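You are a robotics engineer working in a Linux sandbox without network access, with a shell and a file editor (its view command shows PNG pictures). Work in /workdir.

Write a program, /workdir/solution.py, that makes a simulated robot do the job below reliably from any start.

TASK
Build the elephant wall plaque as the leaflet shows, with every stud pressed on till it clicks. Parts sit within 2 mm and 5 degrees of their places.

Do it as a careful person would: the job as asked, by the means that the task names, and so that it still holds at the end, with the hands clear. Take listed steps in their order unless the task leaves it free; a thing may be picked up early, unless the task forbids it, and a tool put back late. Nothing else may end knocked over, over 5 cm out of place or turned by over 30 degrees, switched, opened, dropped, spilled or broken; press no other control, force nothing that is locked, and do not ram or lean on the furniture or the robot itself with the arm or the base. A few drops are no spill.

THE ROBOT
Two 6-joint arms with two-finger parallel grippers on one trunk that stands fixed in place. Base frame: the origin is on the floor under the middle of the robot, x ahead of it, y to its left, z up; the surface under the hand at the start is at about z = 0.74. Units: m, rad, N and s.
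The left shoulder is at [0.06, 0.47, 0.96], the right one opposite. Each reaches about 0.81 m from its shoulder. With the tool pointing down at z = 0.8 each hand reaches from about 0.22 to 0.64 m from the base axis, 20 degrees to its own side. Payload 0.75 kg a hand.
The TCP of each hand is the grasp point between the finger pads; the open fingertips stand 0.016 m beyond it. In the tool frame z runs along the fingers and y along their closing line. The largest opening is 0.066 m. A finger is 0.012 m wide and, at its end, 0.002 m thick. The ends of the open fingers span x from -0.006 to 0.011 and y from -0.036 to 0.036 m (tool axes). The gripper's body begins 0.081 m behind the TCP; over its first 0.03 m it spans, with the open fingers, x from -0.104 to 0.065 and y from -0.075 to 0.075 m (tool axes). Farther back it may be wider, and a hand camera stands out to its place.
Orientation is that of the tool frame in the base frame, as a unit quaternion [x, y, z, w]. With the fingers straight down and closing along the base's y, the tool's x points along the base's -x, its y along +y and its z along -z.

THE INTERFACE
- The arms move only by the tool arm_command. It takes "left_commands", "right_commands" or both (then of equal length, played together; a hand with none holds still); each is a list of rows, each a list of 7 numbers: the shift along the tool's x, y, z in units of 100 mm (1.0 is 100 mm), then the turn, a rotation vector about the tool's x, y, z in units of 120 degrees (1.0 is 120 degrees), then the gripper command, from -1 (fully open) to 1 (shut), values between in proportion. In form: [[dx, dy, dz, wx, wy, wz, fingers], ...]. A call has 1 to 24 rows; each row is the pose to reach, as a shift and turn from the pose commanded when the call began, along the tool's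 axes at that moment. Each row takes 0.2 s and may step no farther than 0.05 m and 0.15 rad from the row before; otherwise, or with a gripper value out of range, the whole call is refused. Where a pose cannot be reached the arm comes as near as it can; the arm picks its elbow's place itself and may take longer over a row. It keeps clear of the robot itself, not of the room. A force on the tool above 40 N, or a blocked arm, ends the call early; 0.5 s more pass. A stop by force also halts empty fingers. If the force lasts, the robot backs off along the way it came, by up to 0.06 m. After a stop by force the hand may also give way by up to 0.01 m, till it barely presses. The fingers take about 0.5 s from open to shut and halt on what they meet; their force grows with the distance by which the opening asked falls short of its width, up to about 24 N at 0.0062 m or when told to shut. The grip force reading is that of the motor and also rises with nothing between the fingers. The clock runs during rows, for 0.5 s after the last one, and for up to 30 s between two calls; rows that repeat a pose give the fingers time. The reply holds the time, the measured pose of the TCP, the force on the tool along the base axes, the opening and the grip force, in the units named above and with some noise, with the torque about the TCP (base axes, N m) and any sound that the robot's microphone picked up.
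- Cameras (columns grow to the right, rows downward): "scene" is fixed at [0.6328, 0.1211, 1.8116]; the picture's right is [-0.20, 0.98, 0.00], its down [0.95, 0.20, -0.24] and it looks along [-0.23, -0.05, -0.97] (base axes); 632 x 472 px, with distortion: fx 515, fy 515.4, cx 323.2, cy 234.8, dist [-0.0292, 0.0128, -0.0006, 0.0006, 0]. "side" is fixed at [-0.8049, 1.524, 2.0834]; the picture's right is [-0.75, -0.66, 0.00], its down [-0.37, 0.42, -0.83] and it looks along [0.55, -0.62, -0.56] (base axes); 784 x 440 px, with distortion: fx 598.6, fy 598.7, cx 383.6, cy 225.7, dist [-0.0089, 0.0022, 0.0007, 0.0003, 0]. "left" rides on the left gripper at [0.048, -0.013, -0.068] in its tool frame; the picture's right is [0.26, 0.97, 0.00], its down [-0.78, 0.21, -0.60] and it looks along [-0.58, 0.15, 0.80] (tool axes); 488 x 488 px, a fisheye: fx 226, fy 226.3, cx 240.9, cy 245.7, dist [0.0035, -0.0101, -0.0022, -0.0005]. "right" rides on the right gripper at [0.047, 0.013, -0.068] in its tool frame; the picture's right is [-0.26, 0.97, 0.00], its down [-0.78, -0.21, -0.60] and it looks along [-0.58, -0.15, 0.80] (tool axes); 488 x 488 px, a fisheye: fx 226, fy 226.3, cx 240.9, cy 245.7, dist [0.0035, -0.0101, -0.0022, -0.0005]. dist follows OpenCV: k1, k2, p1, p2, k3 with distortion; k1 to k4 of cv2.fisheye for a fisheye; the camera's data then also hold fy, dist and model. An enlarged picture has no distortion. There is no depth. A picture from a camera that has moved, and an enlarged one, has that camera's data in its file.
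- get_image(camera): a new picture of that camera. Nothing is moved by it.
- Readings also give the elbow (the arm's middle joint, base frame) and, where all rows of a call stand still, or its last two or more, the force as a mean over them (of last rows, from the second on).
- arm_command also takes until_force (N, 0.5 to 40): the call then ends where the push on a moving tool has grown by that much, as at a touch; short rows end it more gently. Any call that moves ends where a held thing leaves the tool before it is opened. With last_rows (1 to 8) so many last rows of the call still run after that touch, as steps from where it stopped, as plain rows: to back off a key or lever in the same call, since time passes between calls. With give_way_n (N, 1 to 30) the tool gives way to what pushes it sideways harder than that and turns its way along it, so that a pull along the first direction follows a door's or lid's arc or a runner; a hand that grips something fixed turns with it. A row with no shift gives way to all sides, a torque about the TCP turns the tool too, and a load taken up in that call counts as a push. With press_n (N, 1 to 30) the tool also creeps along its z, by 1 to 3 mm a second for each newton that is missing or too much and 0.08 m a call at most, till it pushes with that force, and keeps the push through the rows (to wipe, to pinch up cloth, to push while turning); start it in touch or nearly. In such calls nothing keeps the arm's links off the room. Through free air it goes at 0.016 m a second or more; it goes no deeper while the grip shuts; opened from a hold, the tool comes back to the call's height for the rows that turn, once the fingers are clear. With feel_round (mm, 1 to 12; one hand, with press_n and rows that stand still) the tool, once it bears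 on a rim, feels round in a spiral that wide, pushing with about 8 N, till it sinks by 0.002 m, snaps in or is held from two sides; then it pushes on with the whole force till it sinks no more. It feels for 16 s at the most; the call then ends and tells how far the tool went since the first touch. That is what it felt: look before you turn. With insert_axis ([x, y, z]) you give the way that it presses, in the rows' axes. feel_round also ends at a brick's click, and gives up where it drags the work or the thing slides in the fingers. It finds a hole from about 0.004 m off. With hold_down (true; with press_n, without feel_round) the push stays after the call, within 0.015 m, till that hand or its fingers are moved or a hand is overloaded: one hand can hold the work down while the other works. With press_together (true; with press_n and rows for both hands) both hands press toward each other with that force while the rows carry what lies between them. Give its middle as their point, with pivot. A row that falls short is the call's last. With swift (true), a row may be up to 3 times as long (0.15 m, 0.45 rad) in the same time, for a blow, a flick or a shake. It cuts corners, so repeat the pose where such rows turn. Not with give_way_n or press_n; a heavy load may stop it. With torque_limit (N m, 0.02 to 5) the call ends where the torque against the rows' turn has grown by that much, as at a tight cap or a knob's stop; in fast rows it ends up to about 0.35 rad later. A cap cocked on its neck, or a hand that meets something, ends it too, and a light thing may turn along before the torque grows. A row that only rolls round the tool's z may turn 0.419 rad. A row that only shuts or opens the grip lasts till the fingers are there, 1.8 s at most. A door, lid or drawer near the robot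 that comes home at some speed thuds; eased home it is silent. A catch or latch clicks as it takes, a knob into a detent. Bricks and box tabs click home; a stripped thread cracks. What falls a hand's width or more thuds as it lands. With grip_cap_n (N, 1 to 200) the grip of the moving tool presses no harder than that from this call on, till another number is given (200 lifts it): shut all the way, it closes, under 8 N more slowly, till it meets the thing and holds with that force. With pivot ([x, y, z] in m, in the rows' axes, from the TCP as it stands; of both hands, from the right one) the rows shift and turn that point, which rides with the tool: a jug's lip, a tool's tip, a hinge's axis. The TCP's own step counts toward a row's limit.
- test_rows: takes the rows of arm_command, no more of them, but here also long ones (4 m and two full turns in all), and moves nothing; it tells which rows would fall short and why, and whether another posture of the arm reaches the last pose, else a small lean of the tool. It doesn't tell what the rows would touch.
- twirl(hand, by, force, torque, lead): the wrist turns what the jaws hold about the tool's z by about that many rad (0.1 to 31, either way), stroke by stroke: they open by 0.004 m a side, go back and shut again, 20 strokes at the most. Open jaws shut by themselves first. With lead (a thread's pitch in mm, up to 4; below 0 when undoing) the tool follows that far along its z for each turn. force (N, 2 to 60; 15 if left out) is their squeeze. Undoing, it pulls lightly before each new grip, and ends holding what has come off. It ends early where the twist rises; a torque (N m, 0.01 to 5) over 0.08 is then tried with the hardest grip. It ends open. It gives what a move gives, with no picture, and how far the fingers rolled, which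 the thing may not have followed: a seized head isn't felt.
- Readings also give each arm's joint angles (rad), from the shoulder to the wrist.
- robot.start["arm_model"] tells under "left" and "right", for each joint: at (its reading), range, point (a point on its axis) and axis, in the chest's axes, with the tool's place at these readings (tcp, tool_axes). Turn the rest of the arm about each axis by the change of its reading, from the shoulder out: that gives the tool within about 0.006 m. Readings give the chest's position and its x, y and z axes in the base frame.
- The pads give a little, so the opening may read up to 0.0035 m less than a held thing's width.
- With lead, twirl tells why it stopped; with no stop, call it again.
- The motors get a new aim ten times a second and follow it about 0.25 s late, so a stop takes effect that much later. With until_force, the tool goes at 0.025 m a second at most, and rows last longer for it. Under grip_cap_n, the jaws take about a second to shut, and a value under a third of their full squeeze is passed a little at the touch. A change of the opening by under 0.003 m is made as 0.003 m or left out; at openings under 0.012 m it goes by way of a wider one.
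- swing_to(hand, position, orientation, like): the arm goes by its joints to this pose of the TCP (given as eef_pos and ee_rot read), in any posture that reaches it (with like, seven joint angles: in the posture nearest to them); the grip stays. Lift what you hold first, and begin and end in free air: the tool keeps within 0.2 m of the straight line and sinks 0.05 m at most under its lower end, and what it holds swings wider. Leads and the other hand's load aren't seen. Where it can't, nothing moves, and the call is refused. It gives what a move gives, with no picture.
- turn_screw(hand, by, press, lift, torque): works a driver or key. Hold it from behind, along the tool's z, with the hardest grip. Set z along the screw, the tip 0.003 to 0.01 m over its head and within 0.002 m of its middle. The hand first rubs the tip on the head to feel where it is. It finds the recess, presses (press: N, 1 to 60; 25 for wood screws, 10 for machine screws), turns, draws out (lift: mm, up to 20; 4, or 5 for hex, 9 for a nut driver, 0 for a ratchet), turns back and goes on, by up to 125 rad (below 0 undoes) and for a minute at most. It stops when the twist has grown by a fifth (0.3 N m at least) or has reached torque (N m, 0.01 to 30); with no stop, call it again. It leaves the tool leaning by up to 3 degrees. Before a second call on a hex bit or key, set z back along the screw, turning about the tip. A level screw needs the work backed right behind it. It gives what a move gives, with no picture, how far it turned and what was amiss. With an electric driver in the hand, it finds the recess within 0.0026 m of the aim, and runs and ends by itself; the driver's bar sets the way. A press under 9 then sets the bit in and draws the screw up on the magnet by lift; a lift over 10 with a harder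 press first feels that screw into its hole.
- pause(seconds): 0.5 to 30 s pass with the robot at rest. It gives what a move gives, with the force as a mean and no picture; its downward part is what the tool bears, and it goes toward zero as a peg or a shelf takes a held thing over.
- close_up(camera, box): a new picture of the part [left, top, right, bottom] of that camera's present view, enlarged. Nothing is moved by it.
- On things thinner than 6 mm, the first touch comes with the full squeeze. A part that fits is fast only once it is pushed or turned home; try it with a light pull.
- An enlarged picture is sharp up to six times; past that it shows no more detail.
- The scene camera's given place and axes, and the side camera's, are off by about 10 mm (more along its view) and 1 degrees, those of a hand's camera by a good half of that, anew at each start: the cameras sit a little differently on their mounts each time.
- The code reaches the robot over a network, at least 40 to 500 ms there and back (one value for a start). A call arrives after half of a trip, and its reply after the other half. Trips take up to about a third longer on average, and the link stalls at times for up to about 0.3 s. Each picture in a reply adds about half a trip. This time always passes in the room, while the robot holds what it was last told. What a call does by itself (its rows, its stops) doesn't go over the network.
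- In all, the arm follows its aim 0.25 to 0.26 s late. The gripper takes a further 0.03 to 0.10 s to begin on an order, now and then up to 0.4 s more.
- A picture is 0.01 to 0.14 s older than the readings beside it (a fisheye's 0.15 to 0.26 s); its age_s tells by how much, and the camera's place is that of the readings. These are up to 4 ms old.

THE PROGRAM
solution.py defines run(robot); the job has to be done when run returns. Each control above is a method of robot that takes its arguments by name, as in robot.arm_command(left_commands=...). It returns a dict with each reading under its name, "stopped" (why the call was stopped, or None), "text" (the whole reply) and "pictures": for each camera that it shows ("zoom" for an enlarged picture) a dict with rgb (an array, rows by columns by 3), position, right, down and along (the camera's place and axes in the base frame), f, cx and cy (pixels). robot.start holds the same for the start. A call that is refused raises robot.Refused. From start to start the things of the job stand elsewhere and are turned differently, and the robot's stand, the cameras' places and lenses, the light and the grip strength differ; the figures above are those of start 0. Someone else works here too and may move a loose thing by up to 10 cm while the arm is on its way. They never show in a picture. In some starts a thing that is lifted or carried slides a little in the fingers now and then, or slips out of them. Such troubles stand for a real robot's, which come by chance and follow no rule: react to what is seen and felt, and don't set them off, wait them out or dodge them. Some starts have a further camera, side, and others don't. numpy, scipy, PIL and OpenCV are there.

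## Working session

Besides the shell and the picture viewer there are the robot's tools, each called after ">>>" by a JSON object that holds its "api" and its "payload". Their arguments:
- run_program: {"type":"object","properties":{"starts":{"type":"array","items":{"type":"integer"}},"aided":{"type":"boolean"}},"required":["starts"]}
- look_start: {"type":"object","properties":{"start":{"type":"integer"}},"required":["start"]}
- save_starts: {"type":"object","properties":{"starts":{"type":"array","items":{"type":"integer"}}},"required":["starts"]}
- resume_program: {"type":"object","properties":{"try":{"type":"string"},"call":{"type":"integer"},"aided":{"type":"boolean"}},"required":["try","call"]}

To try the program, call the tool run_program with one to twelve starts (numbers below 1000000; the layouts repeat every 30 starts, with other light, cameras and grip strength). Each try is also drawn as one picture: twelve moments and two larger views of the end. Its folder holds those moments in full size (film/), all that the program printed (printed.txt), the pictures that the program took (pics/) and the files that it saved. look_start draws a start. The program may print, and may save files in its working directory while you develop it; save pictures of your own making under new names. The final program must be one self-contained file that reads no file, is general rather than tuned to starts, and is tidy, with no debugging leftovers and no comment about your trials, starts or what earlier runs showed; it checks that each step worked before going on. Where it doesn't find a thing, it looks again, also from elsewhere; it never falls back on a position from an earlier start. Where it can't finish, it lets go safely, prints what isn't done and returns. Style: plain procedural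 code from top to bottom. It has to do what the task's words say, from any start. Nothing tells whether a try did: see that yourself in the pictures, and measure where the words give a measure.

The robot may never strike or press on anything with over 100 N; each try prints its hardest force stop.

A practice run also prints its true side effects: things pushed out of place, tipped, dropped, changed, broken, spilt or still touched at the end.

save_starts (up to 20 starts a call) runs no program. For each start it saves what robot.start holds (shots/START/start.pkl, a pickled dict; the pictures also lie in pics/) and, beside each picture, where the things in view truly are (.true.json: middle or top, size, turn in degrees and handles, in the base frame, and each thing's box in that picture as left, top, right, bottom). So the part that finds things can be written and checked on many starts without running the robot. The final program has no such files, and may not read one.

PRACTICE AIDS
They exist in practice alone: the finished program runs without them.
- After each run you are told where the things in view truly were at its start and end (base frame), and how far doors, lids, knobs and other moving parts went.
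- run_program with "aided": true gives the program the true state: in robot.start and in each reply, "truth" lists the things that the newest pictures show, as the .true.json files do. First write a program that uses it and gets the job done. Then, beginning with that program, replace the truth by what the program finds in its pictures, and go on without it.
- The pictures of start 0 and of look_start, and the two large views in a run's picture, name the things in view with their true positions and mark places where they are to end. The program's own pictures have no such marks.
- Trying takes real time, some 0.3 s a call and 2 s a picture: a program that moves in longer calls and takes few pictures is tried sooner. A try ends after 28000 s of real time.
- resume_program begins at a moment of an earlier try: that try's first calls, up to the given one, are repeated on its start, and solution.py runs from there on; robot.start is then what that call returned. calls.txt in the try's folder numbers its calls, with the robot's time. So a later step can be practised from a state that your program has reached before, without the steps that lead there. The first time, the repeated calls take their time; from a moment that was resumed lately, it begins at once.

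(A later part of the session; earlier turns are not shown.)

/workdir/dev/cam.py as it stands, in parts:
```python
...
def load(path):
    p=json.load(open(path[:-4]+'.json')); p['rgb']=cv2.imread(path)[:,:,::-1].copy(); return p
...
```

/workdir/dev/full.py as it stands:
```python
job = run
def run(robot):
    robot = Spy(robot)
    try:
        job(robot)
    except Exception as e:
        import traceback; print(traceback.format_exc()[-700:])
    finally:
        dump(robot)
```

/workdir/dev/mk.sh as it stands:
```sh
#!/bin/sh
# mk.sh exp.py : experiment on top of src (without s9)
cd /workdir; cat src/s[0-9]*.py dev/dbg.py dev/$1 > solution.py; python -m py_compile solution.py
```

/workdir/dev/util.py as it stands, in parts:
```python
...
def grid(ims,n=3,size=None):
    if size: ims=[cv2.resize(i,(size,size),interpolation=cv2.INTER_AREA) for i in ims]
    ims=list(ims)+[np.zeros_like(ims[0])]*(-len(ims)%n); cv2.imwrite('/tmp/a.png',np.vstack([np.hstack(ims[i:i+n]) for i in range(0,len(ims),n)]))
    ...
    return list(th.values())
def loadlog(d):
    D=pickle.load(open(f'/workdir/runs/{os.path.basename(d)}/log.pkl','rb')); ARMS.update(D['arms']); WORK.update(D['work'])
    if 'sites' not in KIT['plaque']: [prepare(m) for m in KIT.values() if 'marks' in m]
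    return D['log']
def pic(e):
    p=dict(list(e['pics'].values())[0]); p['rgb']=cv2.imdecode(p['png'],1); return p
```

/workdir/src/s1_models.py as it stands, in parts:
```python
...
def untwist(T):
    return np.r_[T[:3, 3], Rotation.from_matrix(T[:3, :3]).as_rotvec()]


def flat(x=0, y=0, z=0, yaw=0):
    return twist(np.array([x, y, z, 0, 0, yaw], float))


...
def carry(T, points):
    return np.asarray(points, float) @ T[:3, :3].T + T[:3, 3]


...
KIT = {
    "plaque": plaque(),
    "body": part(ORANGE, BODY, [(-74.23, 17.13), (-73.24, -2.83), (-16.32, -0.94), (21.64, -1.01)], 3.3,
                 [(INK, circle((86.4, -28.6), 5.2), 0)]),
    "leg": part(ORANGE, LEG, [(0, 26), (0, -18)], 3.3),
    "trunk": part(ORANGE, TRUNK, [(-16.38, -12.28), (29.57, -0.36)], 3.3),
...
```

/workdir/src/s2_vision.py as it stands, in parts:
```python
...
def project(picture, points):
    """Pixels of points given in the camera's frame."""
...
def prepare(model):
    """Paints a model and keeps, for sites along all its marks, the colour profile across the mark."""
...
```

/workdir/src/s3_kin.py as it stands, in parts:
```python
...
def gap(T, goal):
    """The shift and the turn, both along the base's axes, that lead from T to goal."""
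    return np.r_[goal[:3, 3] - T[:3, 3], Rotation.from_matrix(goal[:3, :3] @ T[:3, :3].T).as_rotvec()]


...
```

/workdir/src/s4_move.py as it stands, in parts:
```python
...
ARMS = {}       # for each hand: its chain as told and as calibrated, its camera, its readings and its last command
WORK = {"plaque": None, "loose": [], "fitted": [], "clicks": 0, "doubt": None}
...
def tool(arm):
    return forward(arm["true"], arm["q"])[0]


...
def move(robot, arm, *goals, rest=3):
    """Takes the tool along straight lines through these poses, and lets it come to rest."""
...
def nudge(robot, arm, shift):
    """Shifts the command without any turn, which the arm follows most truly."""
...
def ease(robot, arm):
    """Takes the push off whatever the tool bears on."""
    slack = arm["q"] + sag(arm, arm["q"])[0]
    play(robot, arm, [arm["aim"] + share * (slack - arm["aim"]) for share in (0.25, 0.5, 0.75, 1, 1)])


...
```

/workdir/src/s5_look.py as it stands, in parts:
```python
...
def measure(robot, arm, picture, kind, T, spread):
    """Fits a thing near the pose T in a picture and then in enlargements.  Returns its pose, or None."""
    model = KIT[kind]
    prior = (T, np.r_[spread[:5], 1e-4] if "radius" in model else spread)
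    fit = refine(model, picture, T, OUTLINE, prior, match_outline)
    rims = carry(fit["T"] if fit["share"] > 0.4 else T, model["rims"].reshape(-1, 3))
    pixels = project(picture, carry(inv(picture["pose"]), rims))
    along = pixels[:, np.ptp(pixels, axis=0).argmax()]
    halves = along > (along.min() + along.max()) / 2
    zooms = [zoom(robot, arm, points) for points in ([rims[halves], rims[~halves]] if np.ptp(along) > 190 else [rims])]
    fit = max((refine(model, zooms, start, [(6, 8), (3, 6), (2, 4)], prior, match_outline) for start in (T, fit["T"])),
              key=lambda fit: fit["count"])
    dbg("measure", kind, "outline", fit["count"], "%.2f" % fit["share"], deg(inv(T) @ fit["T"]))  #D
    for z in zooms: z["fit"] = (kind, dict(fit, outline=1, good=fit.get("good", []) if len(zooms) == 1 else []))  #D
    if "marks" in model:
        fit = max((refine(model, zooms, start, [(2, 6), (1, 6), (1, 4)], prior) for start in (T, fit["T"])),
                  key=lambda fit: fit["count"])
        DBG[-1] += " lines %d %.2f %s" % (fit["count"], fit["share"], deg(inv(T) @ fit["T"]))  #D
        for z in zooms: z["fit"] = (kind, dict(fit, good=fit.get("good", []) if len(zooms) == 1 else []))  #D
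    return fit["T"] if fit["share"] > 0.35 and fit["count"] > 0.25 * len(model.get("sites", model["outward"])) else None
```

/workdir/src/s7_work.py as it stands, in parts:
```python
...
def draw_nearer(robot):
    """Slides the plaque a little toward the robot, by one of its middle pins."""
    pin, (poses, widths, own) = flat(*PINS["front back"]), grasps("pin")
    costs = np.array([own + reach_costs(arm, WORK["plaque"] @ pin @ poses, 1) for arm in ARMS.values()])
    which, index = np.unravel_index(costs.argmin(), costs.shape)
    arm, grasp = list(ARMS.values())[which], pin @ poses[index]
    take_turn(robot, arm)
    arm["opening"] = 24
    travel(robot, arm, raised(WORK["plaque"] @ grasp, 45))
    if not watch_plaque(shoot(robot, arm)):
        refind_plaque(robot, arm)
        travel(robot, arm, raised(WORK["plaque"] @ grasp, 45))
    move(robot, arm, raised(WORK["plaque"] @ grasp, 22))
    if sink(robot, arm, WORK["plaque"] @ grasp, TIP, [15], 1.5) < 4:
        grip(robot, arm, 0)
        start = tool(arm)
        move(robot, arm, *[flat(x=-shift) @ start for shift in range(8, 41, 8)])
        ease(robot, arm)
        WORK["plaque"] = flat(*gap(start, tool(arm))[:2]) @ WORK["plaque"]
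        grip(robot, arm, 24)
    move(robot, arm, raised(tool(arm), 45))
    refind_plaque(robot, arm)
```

```bash
cd /workdir; ls runs | tail -5; ls runs/020_start0 runs/020_start2; tail -5 runs/020_start0/printed.txt runs/020_start2/printed.txt; tail -3 runs/020_start0/calls.txt runs/020_start2/calls.txt; free -m; df -h /workdir /tmp | tail -2; du -sh runs; ls runs/020_start0/pics | wc -l
```

```text
019_start1
020_start0
020_start13
020_start2
020_start4
runs/020_start0:
calls.txt
film
film.png
pics
printed.txt
solution.py

runs/020_start2:
calls.txt
film
film.png
pics
printed.txt
solution.py
               total        used        free      shared  buff/cache   available
Mem:            3984         265        3811          13          61        3718
Swap:              0           0           0
/dev/vda        252G  3.1G   79G   4% /
/dev/vda        252G  3.1G   79G   4% /
1.3G	runs
680tail: option used in invalid context -- 5
tail: option used in invalid context -- 3
```

```bash
cd /workdir; for s in 0 2 4 13; do echo == $s; ls runs/020_start$s; tail -n 4 runs/020_start$s/printed.txt; tail -n 3 runs/020_start$s/calls.txt; done; ls runs/020_start0/pics | head -8; ls -la --time-style=full-iso runs/020_start0/pics | sed -n '5p;100p;300p;500p;680p'; dmesg 2>/dev/null | tail -5; cat runs/020_start0/pics/$(ls runs/020_start0/pics | grep json | sed -n 50p) | head -c 600
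```

```text
== 0
calls.txt
film
film.png
pics
printed.txt
solution.py
Trying again: the fingers don't get down beside the leg.
Trying again: the fingers don't get down beside the leg.
Trying again: the leg doesn't go on its pins.
Trying again: the yellow stud doesn't sit at its place.
1104 2721.8 s arm_command
1105 2752.2 s arm_command
1106 2771.2 s get_image
== 2
calls.txt
film
film.png
pics
printed.txt
solution.py
249 345.2 s arm_command
250 345.6 s get_image
251 375.8 s close_up
== 4
pics
printed.txt
solution.py
Trying again: the fingers don't get down beside the leg.
Trying again: the fingers don't get down beside the leg.
== 13
pics
printed.txt
solution.py
Trying again: the body isn't where it was.
Trying again: the body isn't where it was.
000_left.json
000_left.png
000_right.json
000_right.png
000_scene.json
000_scene.png
000_side.json
000_side.png
-rw-r--r-- 1 agent agent 351822 1970-01-01 00:00:00.000000000 +0000 000_left.png
-rw-r--r-- 1 agent agent    281 1970-01-01 00:00:00.000000000 +0000 1002_right.json
-rw-r--r-- 1 agent agent    200 1970-01-01 00:00:00.000000000 +0000 337_zoom.json
-rw-r--r-- 1 agent agent    279 1970-01-01 00:00:00.000000000 +0000 652_left.json
-rw-r--r-- 1 agent agent    279 1970-01-01 00:00:00.000000000 +0000 981_right.json
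{"position": [0.3437, 0.1177, 0.9138], "right": [0.9524, -0.3006, -0.0522], "down": [-0.2996, -0.9538, 0.0257], "along": [-0.0575, -0.0089, -0.9983], "f": 1280.5, "cx": 243.1, "cy": 265.4, "age_s": 0.246}tail: cannot open 'runs/020_start4/calls.txt' for reading: No such file or directory
tail: cannot open 'runs/020_start13/calls.txt' for reading: No such file or directory
```

```bash
cd /workdir && cat > dev/dbg.py <<'E'


# ---- debugging aids (stripped from the final build)
import pickle, time, resource
np.set_printoptions(precision=2, suppress=True, linewidth=200)
TRACE, LOG, DBG, SNAPS, RECENT, BEGUN = [], [], [], {}, [], time.time()
LIMIT = 2400
def dbg(*a):
    DBG.append("[%d] " % len(LOG) + " ".join(str(x) for x in a))
def slim(p):
    return {k: v for k, v in p.items() if isinstance(k, str) and k != "rgb"}
class Spy:
    def __init__(s, robot): s.robot = robot; s.start = robot.start; s.Refused = robot.Refused
    def __getattr__(s, name):
        def f(**k):
            if time.time() - BEGUN > LIMIT: raise KeyboardInterrupt("time limit")
            r = getattr(s.robot, name)(**k)
            LOG.append({"name": name, "args": k, "reply": {a: b for a, b in r.items() if a not in ("pictures", "text")}, "pics": dict(r.get("pictures") or {}),
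                        "plaque": WORK["plaque"], "q": {h: (a["q"], a.get("aim")) for h, a in ARMS.items()}})
            if LOG[-1]["pics"]: RECENT.append(LOG[-1])
            while len(RECENT) > 4:
                e = RECENT.pop(0); e["pics"] = {c: slim(p) for c, p in e["pics"].items()}
            if len(LOG) % 50 == 0:
                dbg("TIME %.0f cpu %.0f mem %d" % (time.time() - BEGUN, time.process_time(), resource.getrusage(0).ru_maxrss // 1024))
                open("dbg.txt", "w").write("\n".join(DBG) + "\n")
            return r
        return f
def dump(robot):
    for e in RECENT: e["pics"] = {c: slim(p) for c, p in e["pics"].items()}
    arms = {h: dict(a, lens=slim(a["lens"])) for h, a in ARMS.items()}
    dbg("TIME %.0f cpu %.0f mem %d" % (time.time() - BEGUN, time.process_time(), resource.getrusage(0).ru_maxrss // 1024))
    pickle.dump({"log": LOG, "arms": arms, "work": WORK, "snaps": SNAPS}, open("log.pkl", "wb"))
    open("dbg.txt", "w").write("\n".join(DBG) + "\n")
def deg(T):
    v = untwist(T); v[3:] = np.degrees(v[3:]); return v.round(1)
def snapshot():
    SNAPS[len(LOG)] = pickle.dumps(({h: dict(a, lens=slim(a["lens"])) for h, a in ARMS.items()}, WORK))
def restore(text):
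    import base64
    arms, work = pickle.loads(base64.b64decode(text)); ARMS.update(arms); WORK.update(work)
    for m in KIT.values():
        if "marks" in m: prepare(m)
E
sed -i 's/except Exception as e:/except BaseException as e:/; s/\[-700:\]/[-400:]/' dev/full.py
python - <<'E'
s=open('/workdir/dev/util.py').read()
a=s.index('def loadlog')
s=s[:a]+'''def loadlog(d):
    d='/workdir/runs/'+os.path.basename(d)
    D=pickle.load(open(d+'/log.pkl','rb')); ARMS.update(D['arms']); WORK.update(D['work']); SNAPS.update(D.get('snaps',{}))
    if 'sites' not in KIT['plaque']: [prepare(m) for m in KIT.values() if 'marks' in m]
    for i,e in enumerate(D['log']): e['file']=d+'/pics/%03d_'%(i+1)
    return D['log']
def pic(e):
    c,p=list(e['pics'].items())[0]; p=dict(p)
    p['rgb']=cv2.imdecode(p['png'],1) if 'png' in p else cv2.imread(e['file']+c+'.png')[:,:,::-1].copy()
    return p
'''
open('/workdir/dev/util.py','w').write(s)
E
rm -f dev/*.npy dev/parts_raw.pkl; sed -n '100,104p' runs/020_start0/calls.txt; ls runs/020_start0/pics | grep "^10[0-9]_"; cd dev; python - <<'E'
from util import *
ims=[]
for f in sorted(glob.glob('../runs/020_start13/pics/*.png'),key=lambda f:int(os.path.basename(f).split('_')[0]))[-9:]+sorted(glob.glob('../runs/020_start0/pics/*.png'),key=lambda f:int(os.path.basename(f).split('_')[0]))[-11:]:
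    im=cv2.resize(cv2.imread(f),(300,300),interpolation=cv2.INTER_AREA); cv2.putText(im,os.path.basename(f),(5,20),0,.6,(0,255,255),2); ims.append(im)
grid(ims,5)
E
```

```text
100 219.2 s close_up
101 220.9 s arm_command
102 222.2 s arm_command
103 223.6 s arm_command
104 225.3 s arm_command
```

View /tmp/a.png

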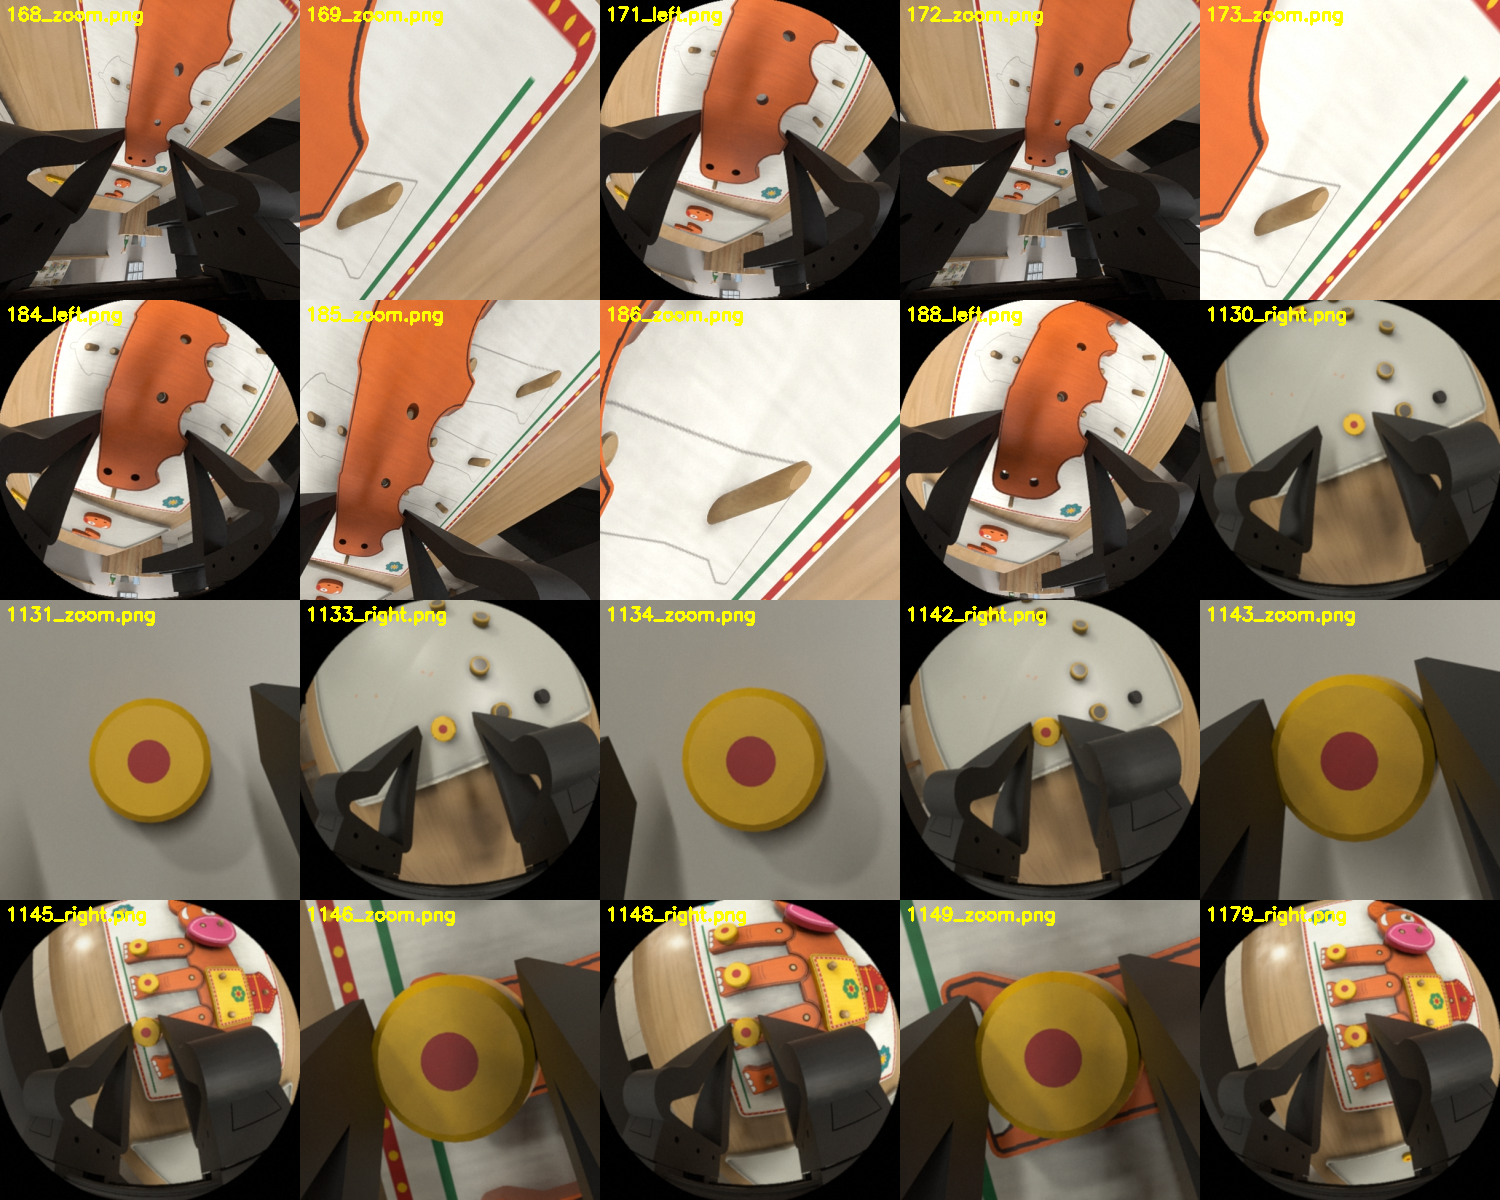

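```bash
cd /workdir/dev; python - <<'E'
import re
s=open('util.py').read()
s=s.replace('''    for i,e in enumerate(D['log']): e['file']=d+'/pics/%03d_'%(i+1)
''','''    files=sorted((f for f in glob.glob(d+'/pics/*.png') if not os.path.basename(f).startswith('000_')),key=lambda f:int(os.path.basename(f).split('_')[0]))
    for f,e in zip(files,[e for e in D['log'] if e['pics']]): e['file']=f
''').replace("cv2.imread(e['file']+c+'.png')","cv2.imread(e['file'])")
open('util.py','w').write(s)
from util import *
L=loadlog('018_start1'); seen=set()
for i,e in enumerate(L):
    if e['name']=='close_up':
        p=e['pics']['zoom']; b=np.array(e['args']['box']); k=tuple((b/25).round())
        if k in seen: continue
        seen.add(k); print(i+1,b,'size',b[2]-b[0],'off %.0f'%norm((b[:2]+b[2:])/2-243),'f %.0f'%p['f'],'fov*%.2f'%(2*np.arctan(244/p['f'])*226/(b[2]-b[0])),round(p['cx']),round(p['cy']), os.path.basename(e['file']))
E
```

```text
25 [  9 111 110 213] size 101 off 201 f 246 fov*3.49 528 528 033_zoom.png
26 [249 184 363 298] size 114 off 63 f 839 fov*1.12 -30 265 034_zoom.png
27 [ 25 132 134 241] size 109 off 173 f 403 fov*2.26 694 431 035_zoom.png
28 [ 91 148 209 265] size 118 off 100 f 688 fov*1.31 586 400 037_zoom.png
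29 [ 82   0 213 130] size 131 off 202 f 243 fov*2.72 521 521 038_zoom.png
32 [ 10 117 109 217] size 99 off 199 f 244 fov*3.59 523 523 041_zoom.png
33 [249 185 362 298] size 113 off 63 f 849 fov*1.12 -31 263 043_zoom.png
34 [142  20 293 171] size 151 off 150 f 328 fov*1.91 313 601 044_zoom.png
35 [106 169 222 285] size 116 off 81 f 775 fov*1.19 553 323 045_zoom.png
36 [ 26 163 126 262] size 100 off 170 f 490 fov*2.09 761 364 046_zoom.png
42 [123 262 213 353] size 90 off 99 f 964 fov*1.25 607 -67 053_zoom.png
43 [ 82 246 169 333] size 87 off 126 f 840 fov*1.47 764 34 054_zoom.png
66 [114   0 237 123] size 123 off 194 f 230 fov*3.00 492 492 084_zoom.png
67 [265 122 389 246] size 124 off 103 f 627 fov*1.35 -67 475 085_zoom.png
68 [128  51 276 198] size 148 off 125 f 426 fov*1.59 367 580 086_zoom.png
69 [329  24 455 150] size 126 off 216 f 286 fov*2.53 -126 614 087_zoom.png
72 [ 89  46 228 185] size 139 off 153 f 234 fov*2.62 502 502 090_zoom.png
76 [147 161 309 323] size 162 off 15 f 612 fov*1.06 286 256 096_zoom.png
77 [184  38 339 193] size 155 off 129 f 389 fov*1.63 180 580 097_zoom.png
80 [138 165 320 348] size 182 off 19 f 525 fov*1.08 280 211 100_zoom.png
81 [169  18 356 205] size 187 off 133 f 181 fov*2.25 100 388 101_zoom.png
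88 [135 164 338 368] size 203 off 24 f 450 fov*1.11 256 188 109_zoom.png
89 [164   0 374 209] size 210 off 141 f 114 fov*2.44 244 244 110_zoom.png
112 [154 158 300 304] size 146 off 20 f 688 fov*1.06 294 297 135_zoom.png
113 [182  44 327 189] size 145 off 127 f 441 fov*1.58 199 601 136_zoom.png
118 [161 117 318 275] size 157 off 47 f 595 fov*1.12 249 404 142_zoom.png
121 [151 108 338 296] size 187 off 41 f 478 fov*1.14 233 367 146_zoom.png
128 [130 107 336 313] size 206 off 34 f 425 fov*1.14 266 339 153_zoom.png
133 [132 108 335 312] size 203 off 34 f 434 fov*1.14 265 340 159_zoom.png
141 [149 110 310 272] size 161 off 54 f 567 fov*1.14 282 417 168_zoom.png
148 [150 111 329 290] size 179 off 43 f 507 fov*1.13 248 374 176_zoom.png
156 [150 130 335 316] size 185 off 20 f 508 fov*1.09 239 310 184_zoom.png
161 [145 121 341 317] size 196 off 24 f 466 fov*1.11 238 318 190_zoom.png
180 [165 120 327 282] size 162 off 42 f 578 fov*1.11 227 385 210_zoom.png
185 [155  96 321 261] size 166 off 65 f 531 fov*1.17 253 446 216_zoom.png
188 [136  90 332 287] size 196 off 55 f 430 fov*1.19 264 397 219_zoom.png
198 [182 186 303 307] size 121 off 4 f 868 fov*1.02 237 240 230_zoom.png
199 [161  84 282 204] size 121 off 101 f 665 fov*1.31 321 612 231_zoom.png
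212 [149  97 322 269] size 173 off 60 f 508 fov*1.17 261 427 244_zoom.png
219 [162 140 326 304] size 164 off 21 f 592 fov*1.08 234 320 252_zoom.png
233 [149 138 334 323] size 185 off 13 f 516 fov*1.08 242 288 267_zoom.png
285 [158 135 323 300] size 165 off 26 f 583 fov*1.09 245 333 322_zoom.png
322 [131  87 325 281] size 194 off 61 f 430 fov*1.20 282 411 360_zoom.png
348 [170 141 314 285] size 144 off 30 f 684 fov*1.08 240 359 388_zoom.png
382 [179 130 305 256] size 126 off 50 f 774 fov*1.10 239 450 423_zoom.png
385 [170 112 318 260] size 148 off 57 f 627 fov*1.13 233 444 427_zoom.png
413 [166 144 302 280] size 136 off 32 f 730 fov*1.07 270 369 456_zoom.png
444 [192 119 360 288] size 168 off 51 f 533 fov*1.16 132 376 488_zoom.png
447 [190 123 381 314] size 191 off 49 f 454 fov*1.17 116 324 491_zoom.png
454 [267 157 410 300] size 143 off 97 f 550 fov*1.32 -64 304 498_zoom.png
477 [186 128 354 295] size 168 off 41 f 551 fov*1.12 151 352 522_zoom.png
481 [159 145 294 281] size 135 off 34 f 733 fov*1.08 299 367 526_zoom.png
516 [166 137 293 263] size 127 off 45 f 774 fov*1.09 290 424 563_zoom.png
554 [161 149 277 266] size 116 off 43 f 854 fov*1.08 339 408 602_zoom.png
592 [196 146 280 230] size 84 off 55 f 1193 fov*1.09 261 571 641_zoom.png
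595 [197 158 281 242] size 84 off 43 f 1228 fov*1.06 255 508 644_zoom.png
602 [197 172 281 256] size 84 off 29 f 1252 fov*1.04 255 429 651_zoom.png
```

```bash
cd /workdir && python - <<'E'
s=open('src/s5_look.py').read()
s=s.replace('''    pixels = project(picture, carry(inv(picture["pose"]), rims))
    along = pixels[:, np.ptp(pixels, axis=0).argmax()]
''','''    pixels = project(picture, carry(inv(picture["pose"]), rims))
    aside = norm(pixels - 243, axis=1)
    rims, pixels = (points[aside < max(165, aside.min() + 50)] for points in (rims, pixels))
    along = pixels[:, np.ptp(pixels, axis=0).argmax()]
''').replace("if np.ptp(along) > 190 else","if np.ptp(along) > 200 else")
open('src/s5_look.py','w').write(s)
s=open('src/s7_work.py').read()
s=s.replace('''        move(robot, arm, *[flat(x=-shift) @ start for shift in range(8, 41, 8)])
        ease(robot, arm)
''','''        for _ in range(24):
            miss = gap(tool(arm), flat(x=-38) @ start)[:3]
            TRACE.append(str(miss.round()))  #D
            if miss[0] > -2 or nudge(robot, arm, np.clip(0.7 * miss, -4, 4))["stopped"]:
                break
        dbg("drag", " ".join(TRACE)); TRACE.clear()  #D
        ease(robot, arm)
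''')
open('src/s7_work.py','w').write(s)
s=open('src/s9_run.py').read()
s=s.replace('> 440','> 455')
open('src/s9_run.py','w').write(s)
E
dev/mk.sh full.py
```

```text
(no output)
```

>>> {"api": "run_program", "payload": {"starts": [0,2,13], "aided": true}}

```text
start 0: the program ran to its end; ended at 2536 s after 1400 calls; force stops 3, the hardest at 40 N; side effects: none; picture: runs/021_start0/film.png
truly, at the start (base frame, m): elephant plaque middle [0.438, 0.108, 0.765], turned -89.0 degrees; elephant body middle [0.272, 0.463, 0.75], turned -84.0 degrees; elephant trunk middle [0.366, 0.534, 0.75], turned -84.0 degrees; red howdah middle [0.482, -0.125, 0.75], turned -9.0 degrees; elephant head middle [0.378, 0.411, 0.75], turned -84.0 degrees; saddle cloth middle [0.604, 0.491, 0.745], turned -138.0 degrees; elephant ear middle [0.482, 0.421, 0.75], turned -84.0 degrees; elephant leg middle [0.305, -0.146, 0.75], turned -81.0 degrees; elephant leg middle [0.315, -0.201, 0.75], turned -81.0 degrees; elephant leg middle [0.324, -0.256, 0.75], turned -81.0 degrees; elephant leg middle [0.333, -0.311, 0.75], turned -81.0 degrees; mirror stud middle [0.427, -0.127, 0.75], turned -81.0 degrees; mirror stud middle [0.435, -0.17, 0.75], turned -81.0 degrees; mirror stud middle [0.469, -0.204, 0.75], turned -9.0 degrees; mirror stud middle [0.449, -0.257, 0.75], turned -81.0 degrees; mirror stud middle [0.456, -0.298, 0.75], turned -81.0 degrees
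truly, at the end (base frame, m): elephant plaque middle [0.442, 0.115, 0.765], turned -90.0 degrees; elephant body middle [0.448, 0.077, 0.758], turned -90.0 degrees; elephant trunk middle [0.468, 0.213, 0.758], turned -90.0 degrees; red howdah middle [0.506, 0.076, 0.758], turned -90.0 degrees; elephant head middle [0.459, 0.17, 0.768], turned -90.0 degrees; saddle cloth middle [0.455, 0.076, 0.768], turned -90.0 degrees; elephant ear middle [0.456, 0.148, 0.778], turned -90.0 degrees; elephant leg middle [0.395, 0.144, 0.758], turned -99.0 degrees; elephant leg middle [0.397, 0.02, 0.758], turned -80.0 degrees; elephant leg middle [0.395, 0.059, 0.758], turned -88.0 degrees; elephant leg middle [0.395, 0.103, 0.758], turned -92.0 degrees; mirror stud middle [0.427, -0.127, 0.75], turned -81.0 degrees; mirror stud middle [0.435, -0.17, 0.75], turned -81.0 degrees; mirror stud middle [0.469, -0.204, 0.75], turned -9.0 degrees; mirror stud middle [0.449, -0.257, 0.75], turned -81.0 degrees; mirror stud middle [0.456, -0.298, 0.75], turned -81.0 degrees
Trying again: the left arm met something on its way.
Trying again: the body isn't where it was.
Trying again: the yellow stud doesn't sit at its place.
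Trying again: the yellow stud isn't where it was.
Trying again: the yellow stud doesn't sit at its place.
Trying again: the yellow stud doesn't sit at its place.
Trying again: no hand can bring the yellow stud to its place.
Trying again: no hand can bring the yellow stud to its place.
Trying again: no hand can bring the yellow stud to its place.
Trying again: no hand can bring the yellow stud to its place.
Trying again: no hand can bring the yellow stud to its place.
Trying again: no hand can bring the yellow stud to its place.
Trying again: no hand can bring the yellow stud to its place.
Trying again: no hand can bring the yellow stud to its place.
Trying again: no hand can bring the yellow stud to its place.
Trying again: no hand can bring the yellow stud to its place.
Trying again: no hand can bring the yellow stud to its place.
Trying again: no hand can bring the yellow stud to its place.
Trying again: no hand can bring the yellow stud to its place.
Trying again: no hand can bring the yellow stud to its place.
Not fitted: yellow stud, mirror stud, mirror stud, mirror stud, mirror stud, mirror stud, black stud.

start 2: the program ran to its end; ended at 2028 s after 1555 calls; force stops 0; side effects: none; picture: runs/021_start2/film.png
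truly, at the start (base frame, m): elephant plaque middle [0.352, 0.057, 0.765], turned -85.0 degrees; elephant body middle [0.27, 0.413, 0.75], turned -89.0 degrees; elephant trunk middle [0.369, 0.477, 0.75], turned -89.0 degrees; red howdah middle [0.492, -0.195, 0.75], turned -88.0 degrees; elephant head middle [0.371, 0.353, 0.75], turned -89.0 degrees; saddle cloth middle [0.471, 0.393, 0.75], turned 40.0 degrees; elephant ear middle [0.607, 0.314, 0.745], turned 94.0 degrees; elephant leg middle [0.296, -0.183, 0.75], turned -88.0 degrees; elephant leg middle [0.298, -0.239, 0.75], turned -88.0 degrees; elephant leg middle [0.3, -0.295, 0.75], turned -88.0 degrees; elephant leg middle [0.301, -0.351, 0.75], turned -88.0 degrees; mirror stud middle [0.374, -0.229, 0.75], turned -21.0 degrees; mirror stud middle [0.418, -0.153, 0.75], turned -169.0 degrees; mirror stud middle [0.422, -0.269, 0.75], turned -88.0 degrees; mirror stud middle [0.424, -0.313, 0.75], turned -88.0 degrees; mirror stud middle [0.425, -0.355, 0.75], turned -88.0 degrees
truly, at the end (base frame, m): elephant plaque middle [0.355, 0.059, 0.765], turned -85.0 degrees; elephant body middle [0.364, 0.022, 0.758], turned -85.0 degrees; elephant trunk middle [0.373, 0.159, 0.758], turned -85.0 degrees; red howdah middle [0.422, 0.026, 0.758], turned -84.0 degrees; elephant head middle [0.367, 0.115, 0.768], turned -85.0 degrees; saddle cloth middle [0.371, 0.022, 0.768], turned -85.0 degrees; elephant ear middle [0.366, 0.093, 0.778], turned -86.0 degrees; elephant leg middle [0.318, -0.039, 0.758], turned -75.0 degrees; elephant leg middle [0.313, 0.0, 0.758], turned -83.0 degrees; elephant leg middle [0.309, 0.044, 0.758], turned -87.0 degrees; elephant leg middle [0.306, 0.085, 0.758], turned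 -94.0 degrees; mirror stud middle [0.359, 0.174, 0.769], turned -35.0 degrees; mirror stud middle [0.366, 0.002, 0.779], turned -108.0 degrees; mirror stud middle [0.376, 0.099, 0.789], turned -24.0 degrees; mirror stud middle [0.363, 0.04, 0.779], turned 90.0 degrees; mirror stud middle [0.422, 0.026, 0.769], turned -49.0 degrees
Trying again: the fingers don't get down beside the leg.
Trying again: the yellow stud doesn't go on its pins.
Trying again: the yellow stud doesn't sit at its place.
Trying again: the mirror stud has slipped.
Trying again: the mirror stud isn't where it was.
Trying again: the fingers have missed the mirror stud.
Trying again: the mirror stud isn't where it was.
Trying again: the mirror stud doesn't sit at its place.
The plaque is built.

start 13: the program ran to its end; ended at 2857 s after 2229 calls; force stops 2, the hardest at 40 N; side effects: ep mirror4 is still touched; picture: runs/021_start13/film.png
truly, at the start (base frame, m): elephant plaque middle [0.461, 0.124, 0.765], turned -78.0 degrees; elephant body middle [0.31, 0.444, 0.75], turned -92.0 degrees; elephant trunk middle [0.412, 0.503, 0.75], turned -92.0 degrees; red howdah middle [0.555, -0.122, 0.75], turned -86.0 degrees; elephant head middle [0.408, 0.379, 0.75], turned -92.0 degrees; saddle cloth middle [0.636, 0.5, 0.745], turned -10.0 degrees; elephant ear middle [0.517, 0.484, 0.75], turned -72.0 degrees; elephant leg middle [0.359, -0.118, 0.75], turned -86.0 degrees; elephant leg middle [0.351, -0.186, 0.75], turned -88.0 degrees; elephant leg middle [0.366, -0.23, 0.75], turned -86.0 degrees; elephant leg middle [0.37, -0.286, 0.75], turned -86.0 degrees; mirror stud middle [0.46, -0.153, 0.75], turned -149.0 degrees; mirror stud middle [0.483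, -0.211, 0.75], turned -125.0 degrees; mirror stud middle [0.531, -0.193, 0.75], turned 127.0 degrees; mirror stud middle [0.491, -0.243, 0.75], turned -86.0 degrees; mirror stud middle [0.494, -0.285, 0.75], turned -86.0 degrees
truly, at the end (base frame, m): elephant plaque middle [0.485, 0.121, 0.765], turned -75.0 degrees; elephant body middle [0.5, 0.086, 0.758], turned -75.0 degrees; elephant trunk middle [0.485, 0.222, 0.758], turned -75.0 degrees; red howdah middle [0.557, 0.1, 0.758], turned -75.0 degrees; elephant head middle [0.487, 0.178, 0.768], turned -75.0 degrees; saddle cloth middle [0.507, 0.087, 0.768], turned -75.0 degrees; elephant ear middle [0.489, 0.156, 0.778], turned -75.0 degrees; elephant leg middle [0.442, 0.097, 0.758], turned -77.0 degrees; elephant leg middle [0.432, 0.137, 0.758], turned -84.0 degrees; elephant leg middle [0.466, 0.018, 0.758], turned -65.0 degrees; elephant leg middle [0.453, 0.055, 0.758], turned -73.0 degrees; mirror stud middle [0.46, -0.153, 0.75], turned -149.0 degrees; mirror stud middle [0.483, -0.211, 0.75], turned -125.0 degrees; mirror stud middle [0.531, -0.193, 0.75], turned 128.0 degrees; mirror stud middle [0.498, 0.164, 0.79], turned -112.0 degrees; mirror stud middle [0.468, 0.235, 0.769], turned 142.0 degrees
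Trying again: the yellow stud sits too badly in the fingers.
Trying again: the yellow stud doesn't sit at its place.
Trying again: the yellow stud doesn't go on its pins.
Trying again: the yellow stud doesn't sit at its place.
Trying again: the yellow stud doesn't sit at its place.
Trying again: the yellow stud doesn't sit at its place.
Trying again: the yellow stud doesn't sit at its place.
Trying again: the yellow stud doesn't sit at its place.
Trying again: the yellow stud doesn't sit at its place.
lution.py", line 616, in nudge
    return play(robot, arm, aims + aims[-1:])
  File "solution.py", line 583, in play
    reply = robot.arm_command(**{arm["hand"] + "_commands": rows})
  File "solution.py", line 1535, in f
    if time.time() - BEGUN > LIMIT: raise KeyboardInterrupt("time limit")
                                    ^^^^^^^^^^^^^^^^^^^^^^^^^^^^^^^^^^^^^
KeyboardInterrupt: time limit
```

```bash
cd /workdir; ls; ls runs | tail -20; wc -l src/*.py
```

```text
__pycache__
dev
pics
runs
shots
solution.py
src
start0
015_start13
015_start17
016_start0
016_start1
016_start2
016_start3
016_start4
016_start5
017_start0
017_start1
018_start0
018_start1
019_start1
020_start0
020_start13
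020_start2
020_start4
021_start0
021_start13
021_start2
   11 src/s0_head.py
  219 src/s1_models.py
  195 src/s2_vision.py
  104 src/s3_kin.py
  173 src/s4_move.py
  286 src/s5_look.py
  147 src/s6_plan.py
  335 src/s7_work.py
   49 src/s9_run.py
 1519 total
```

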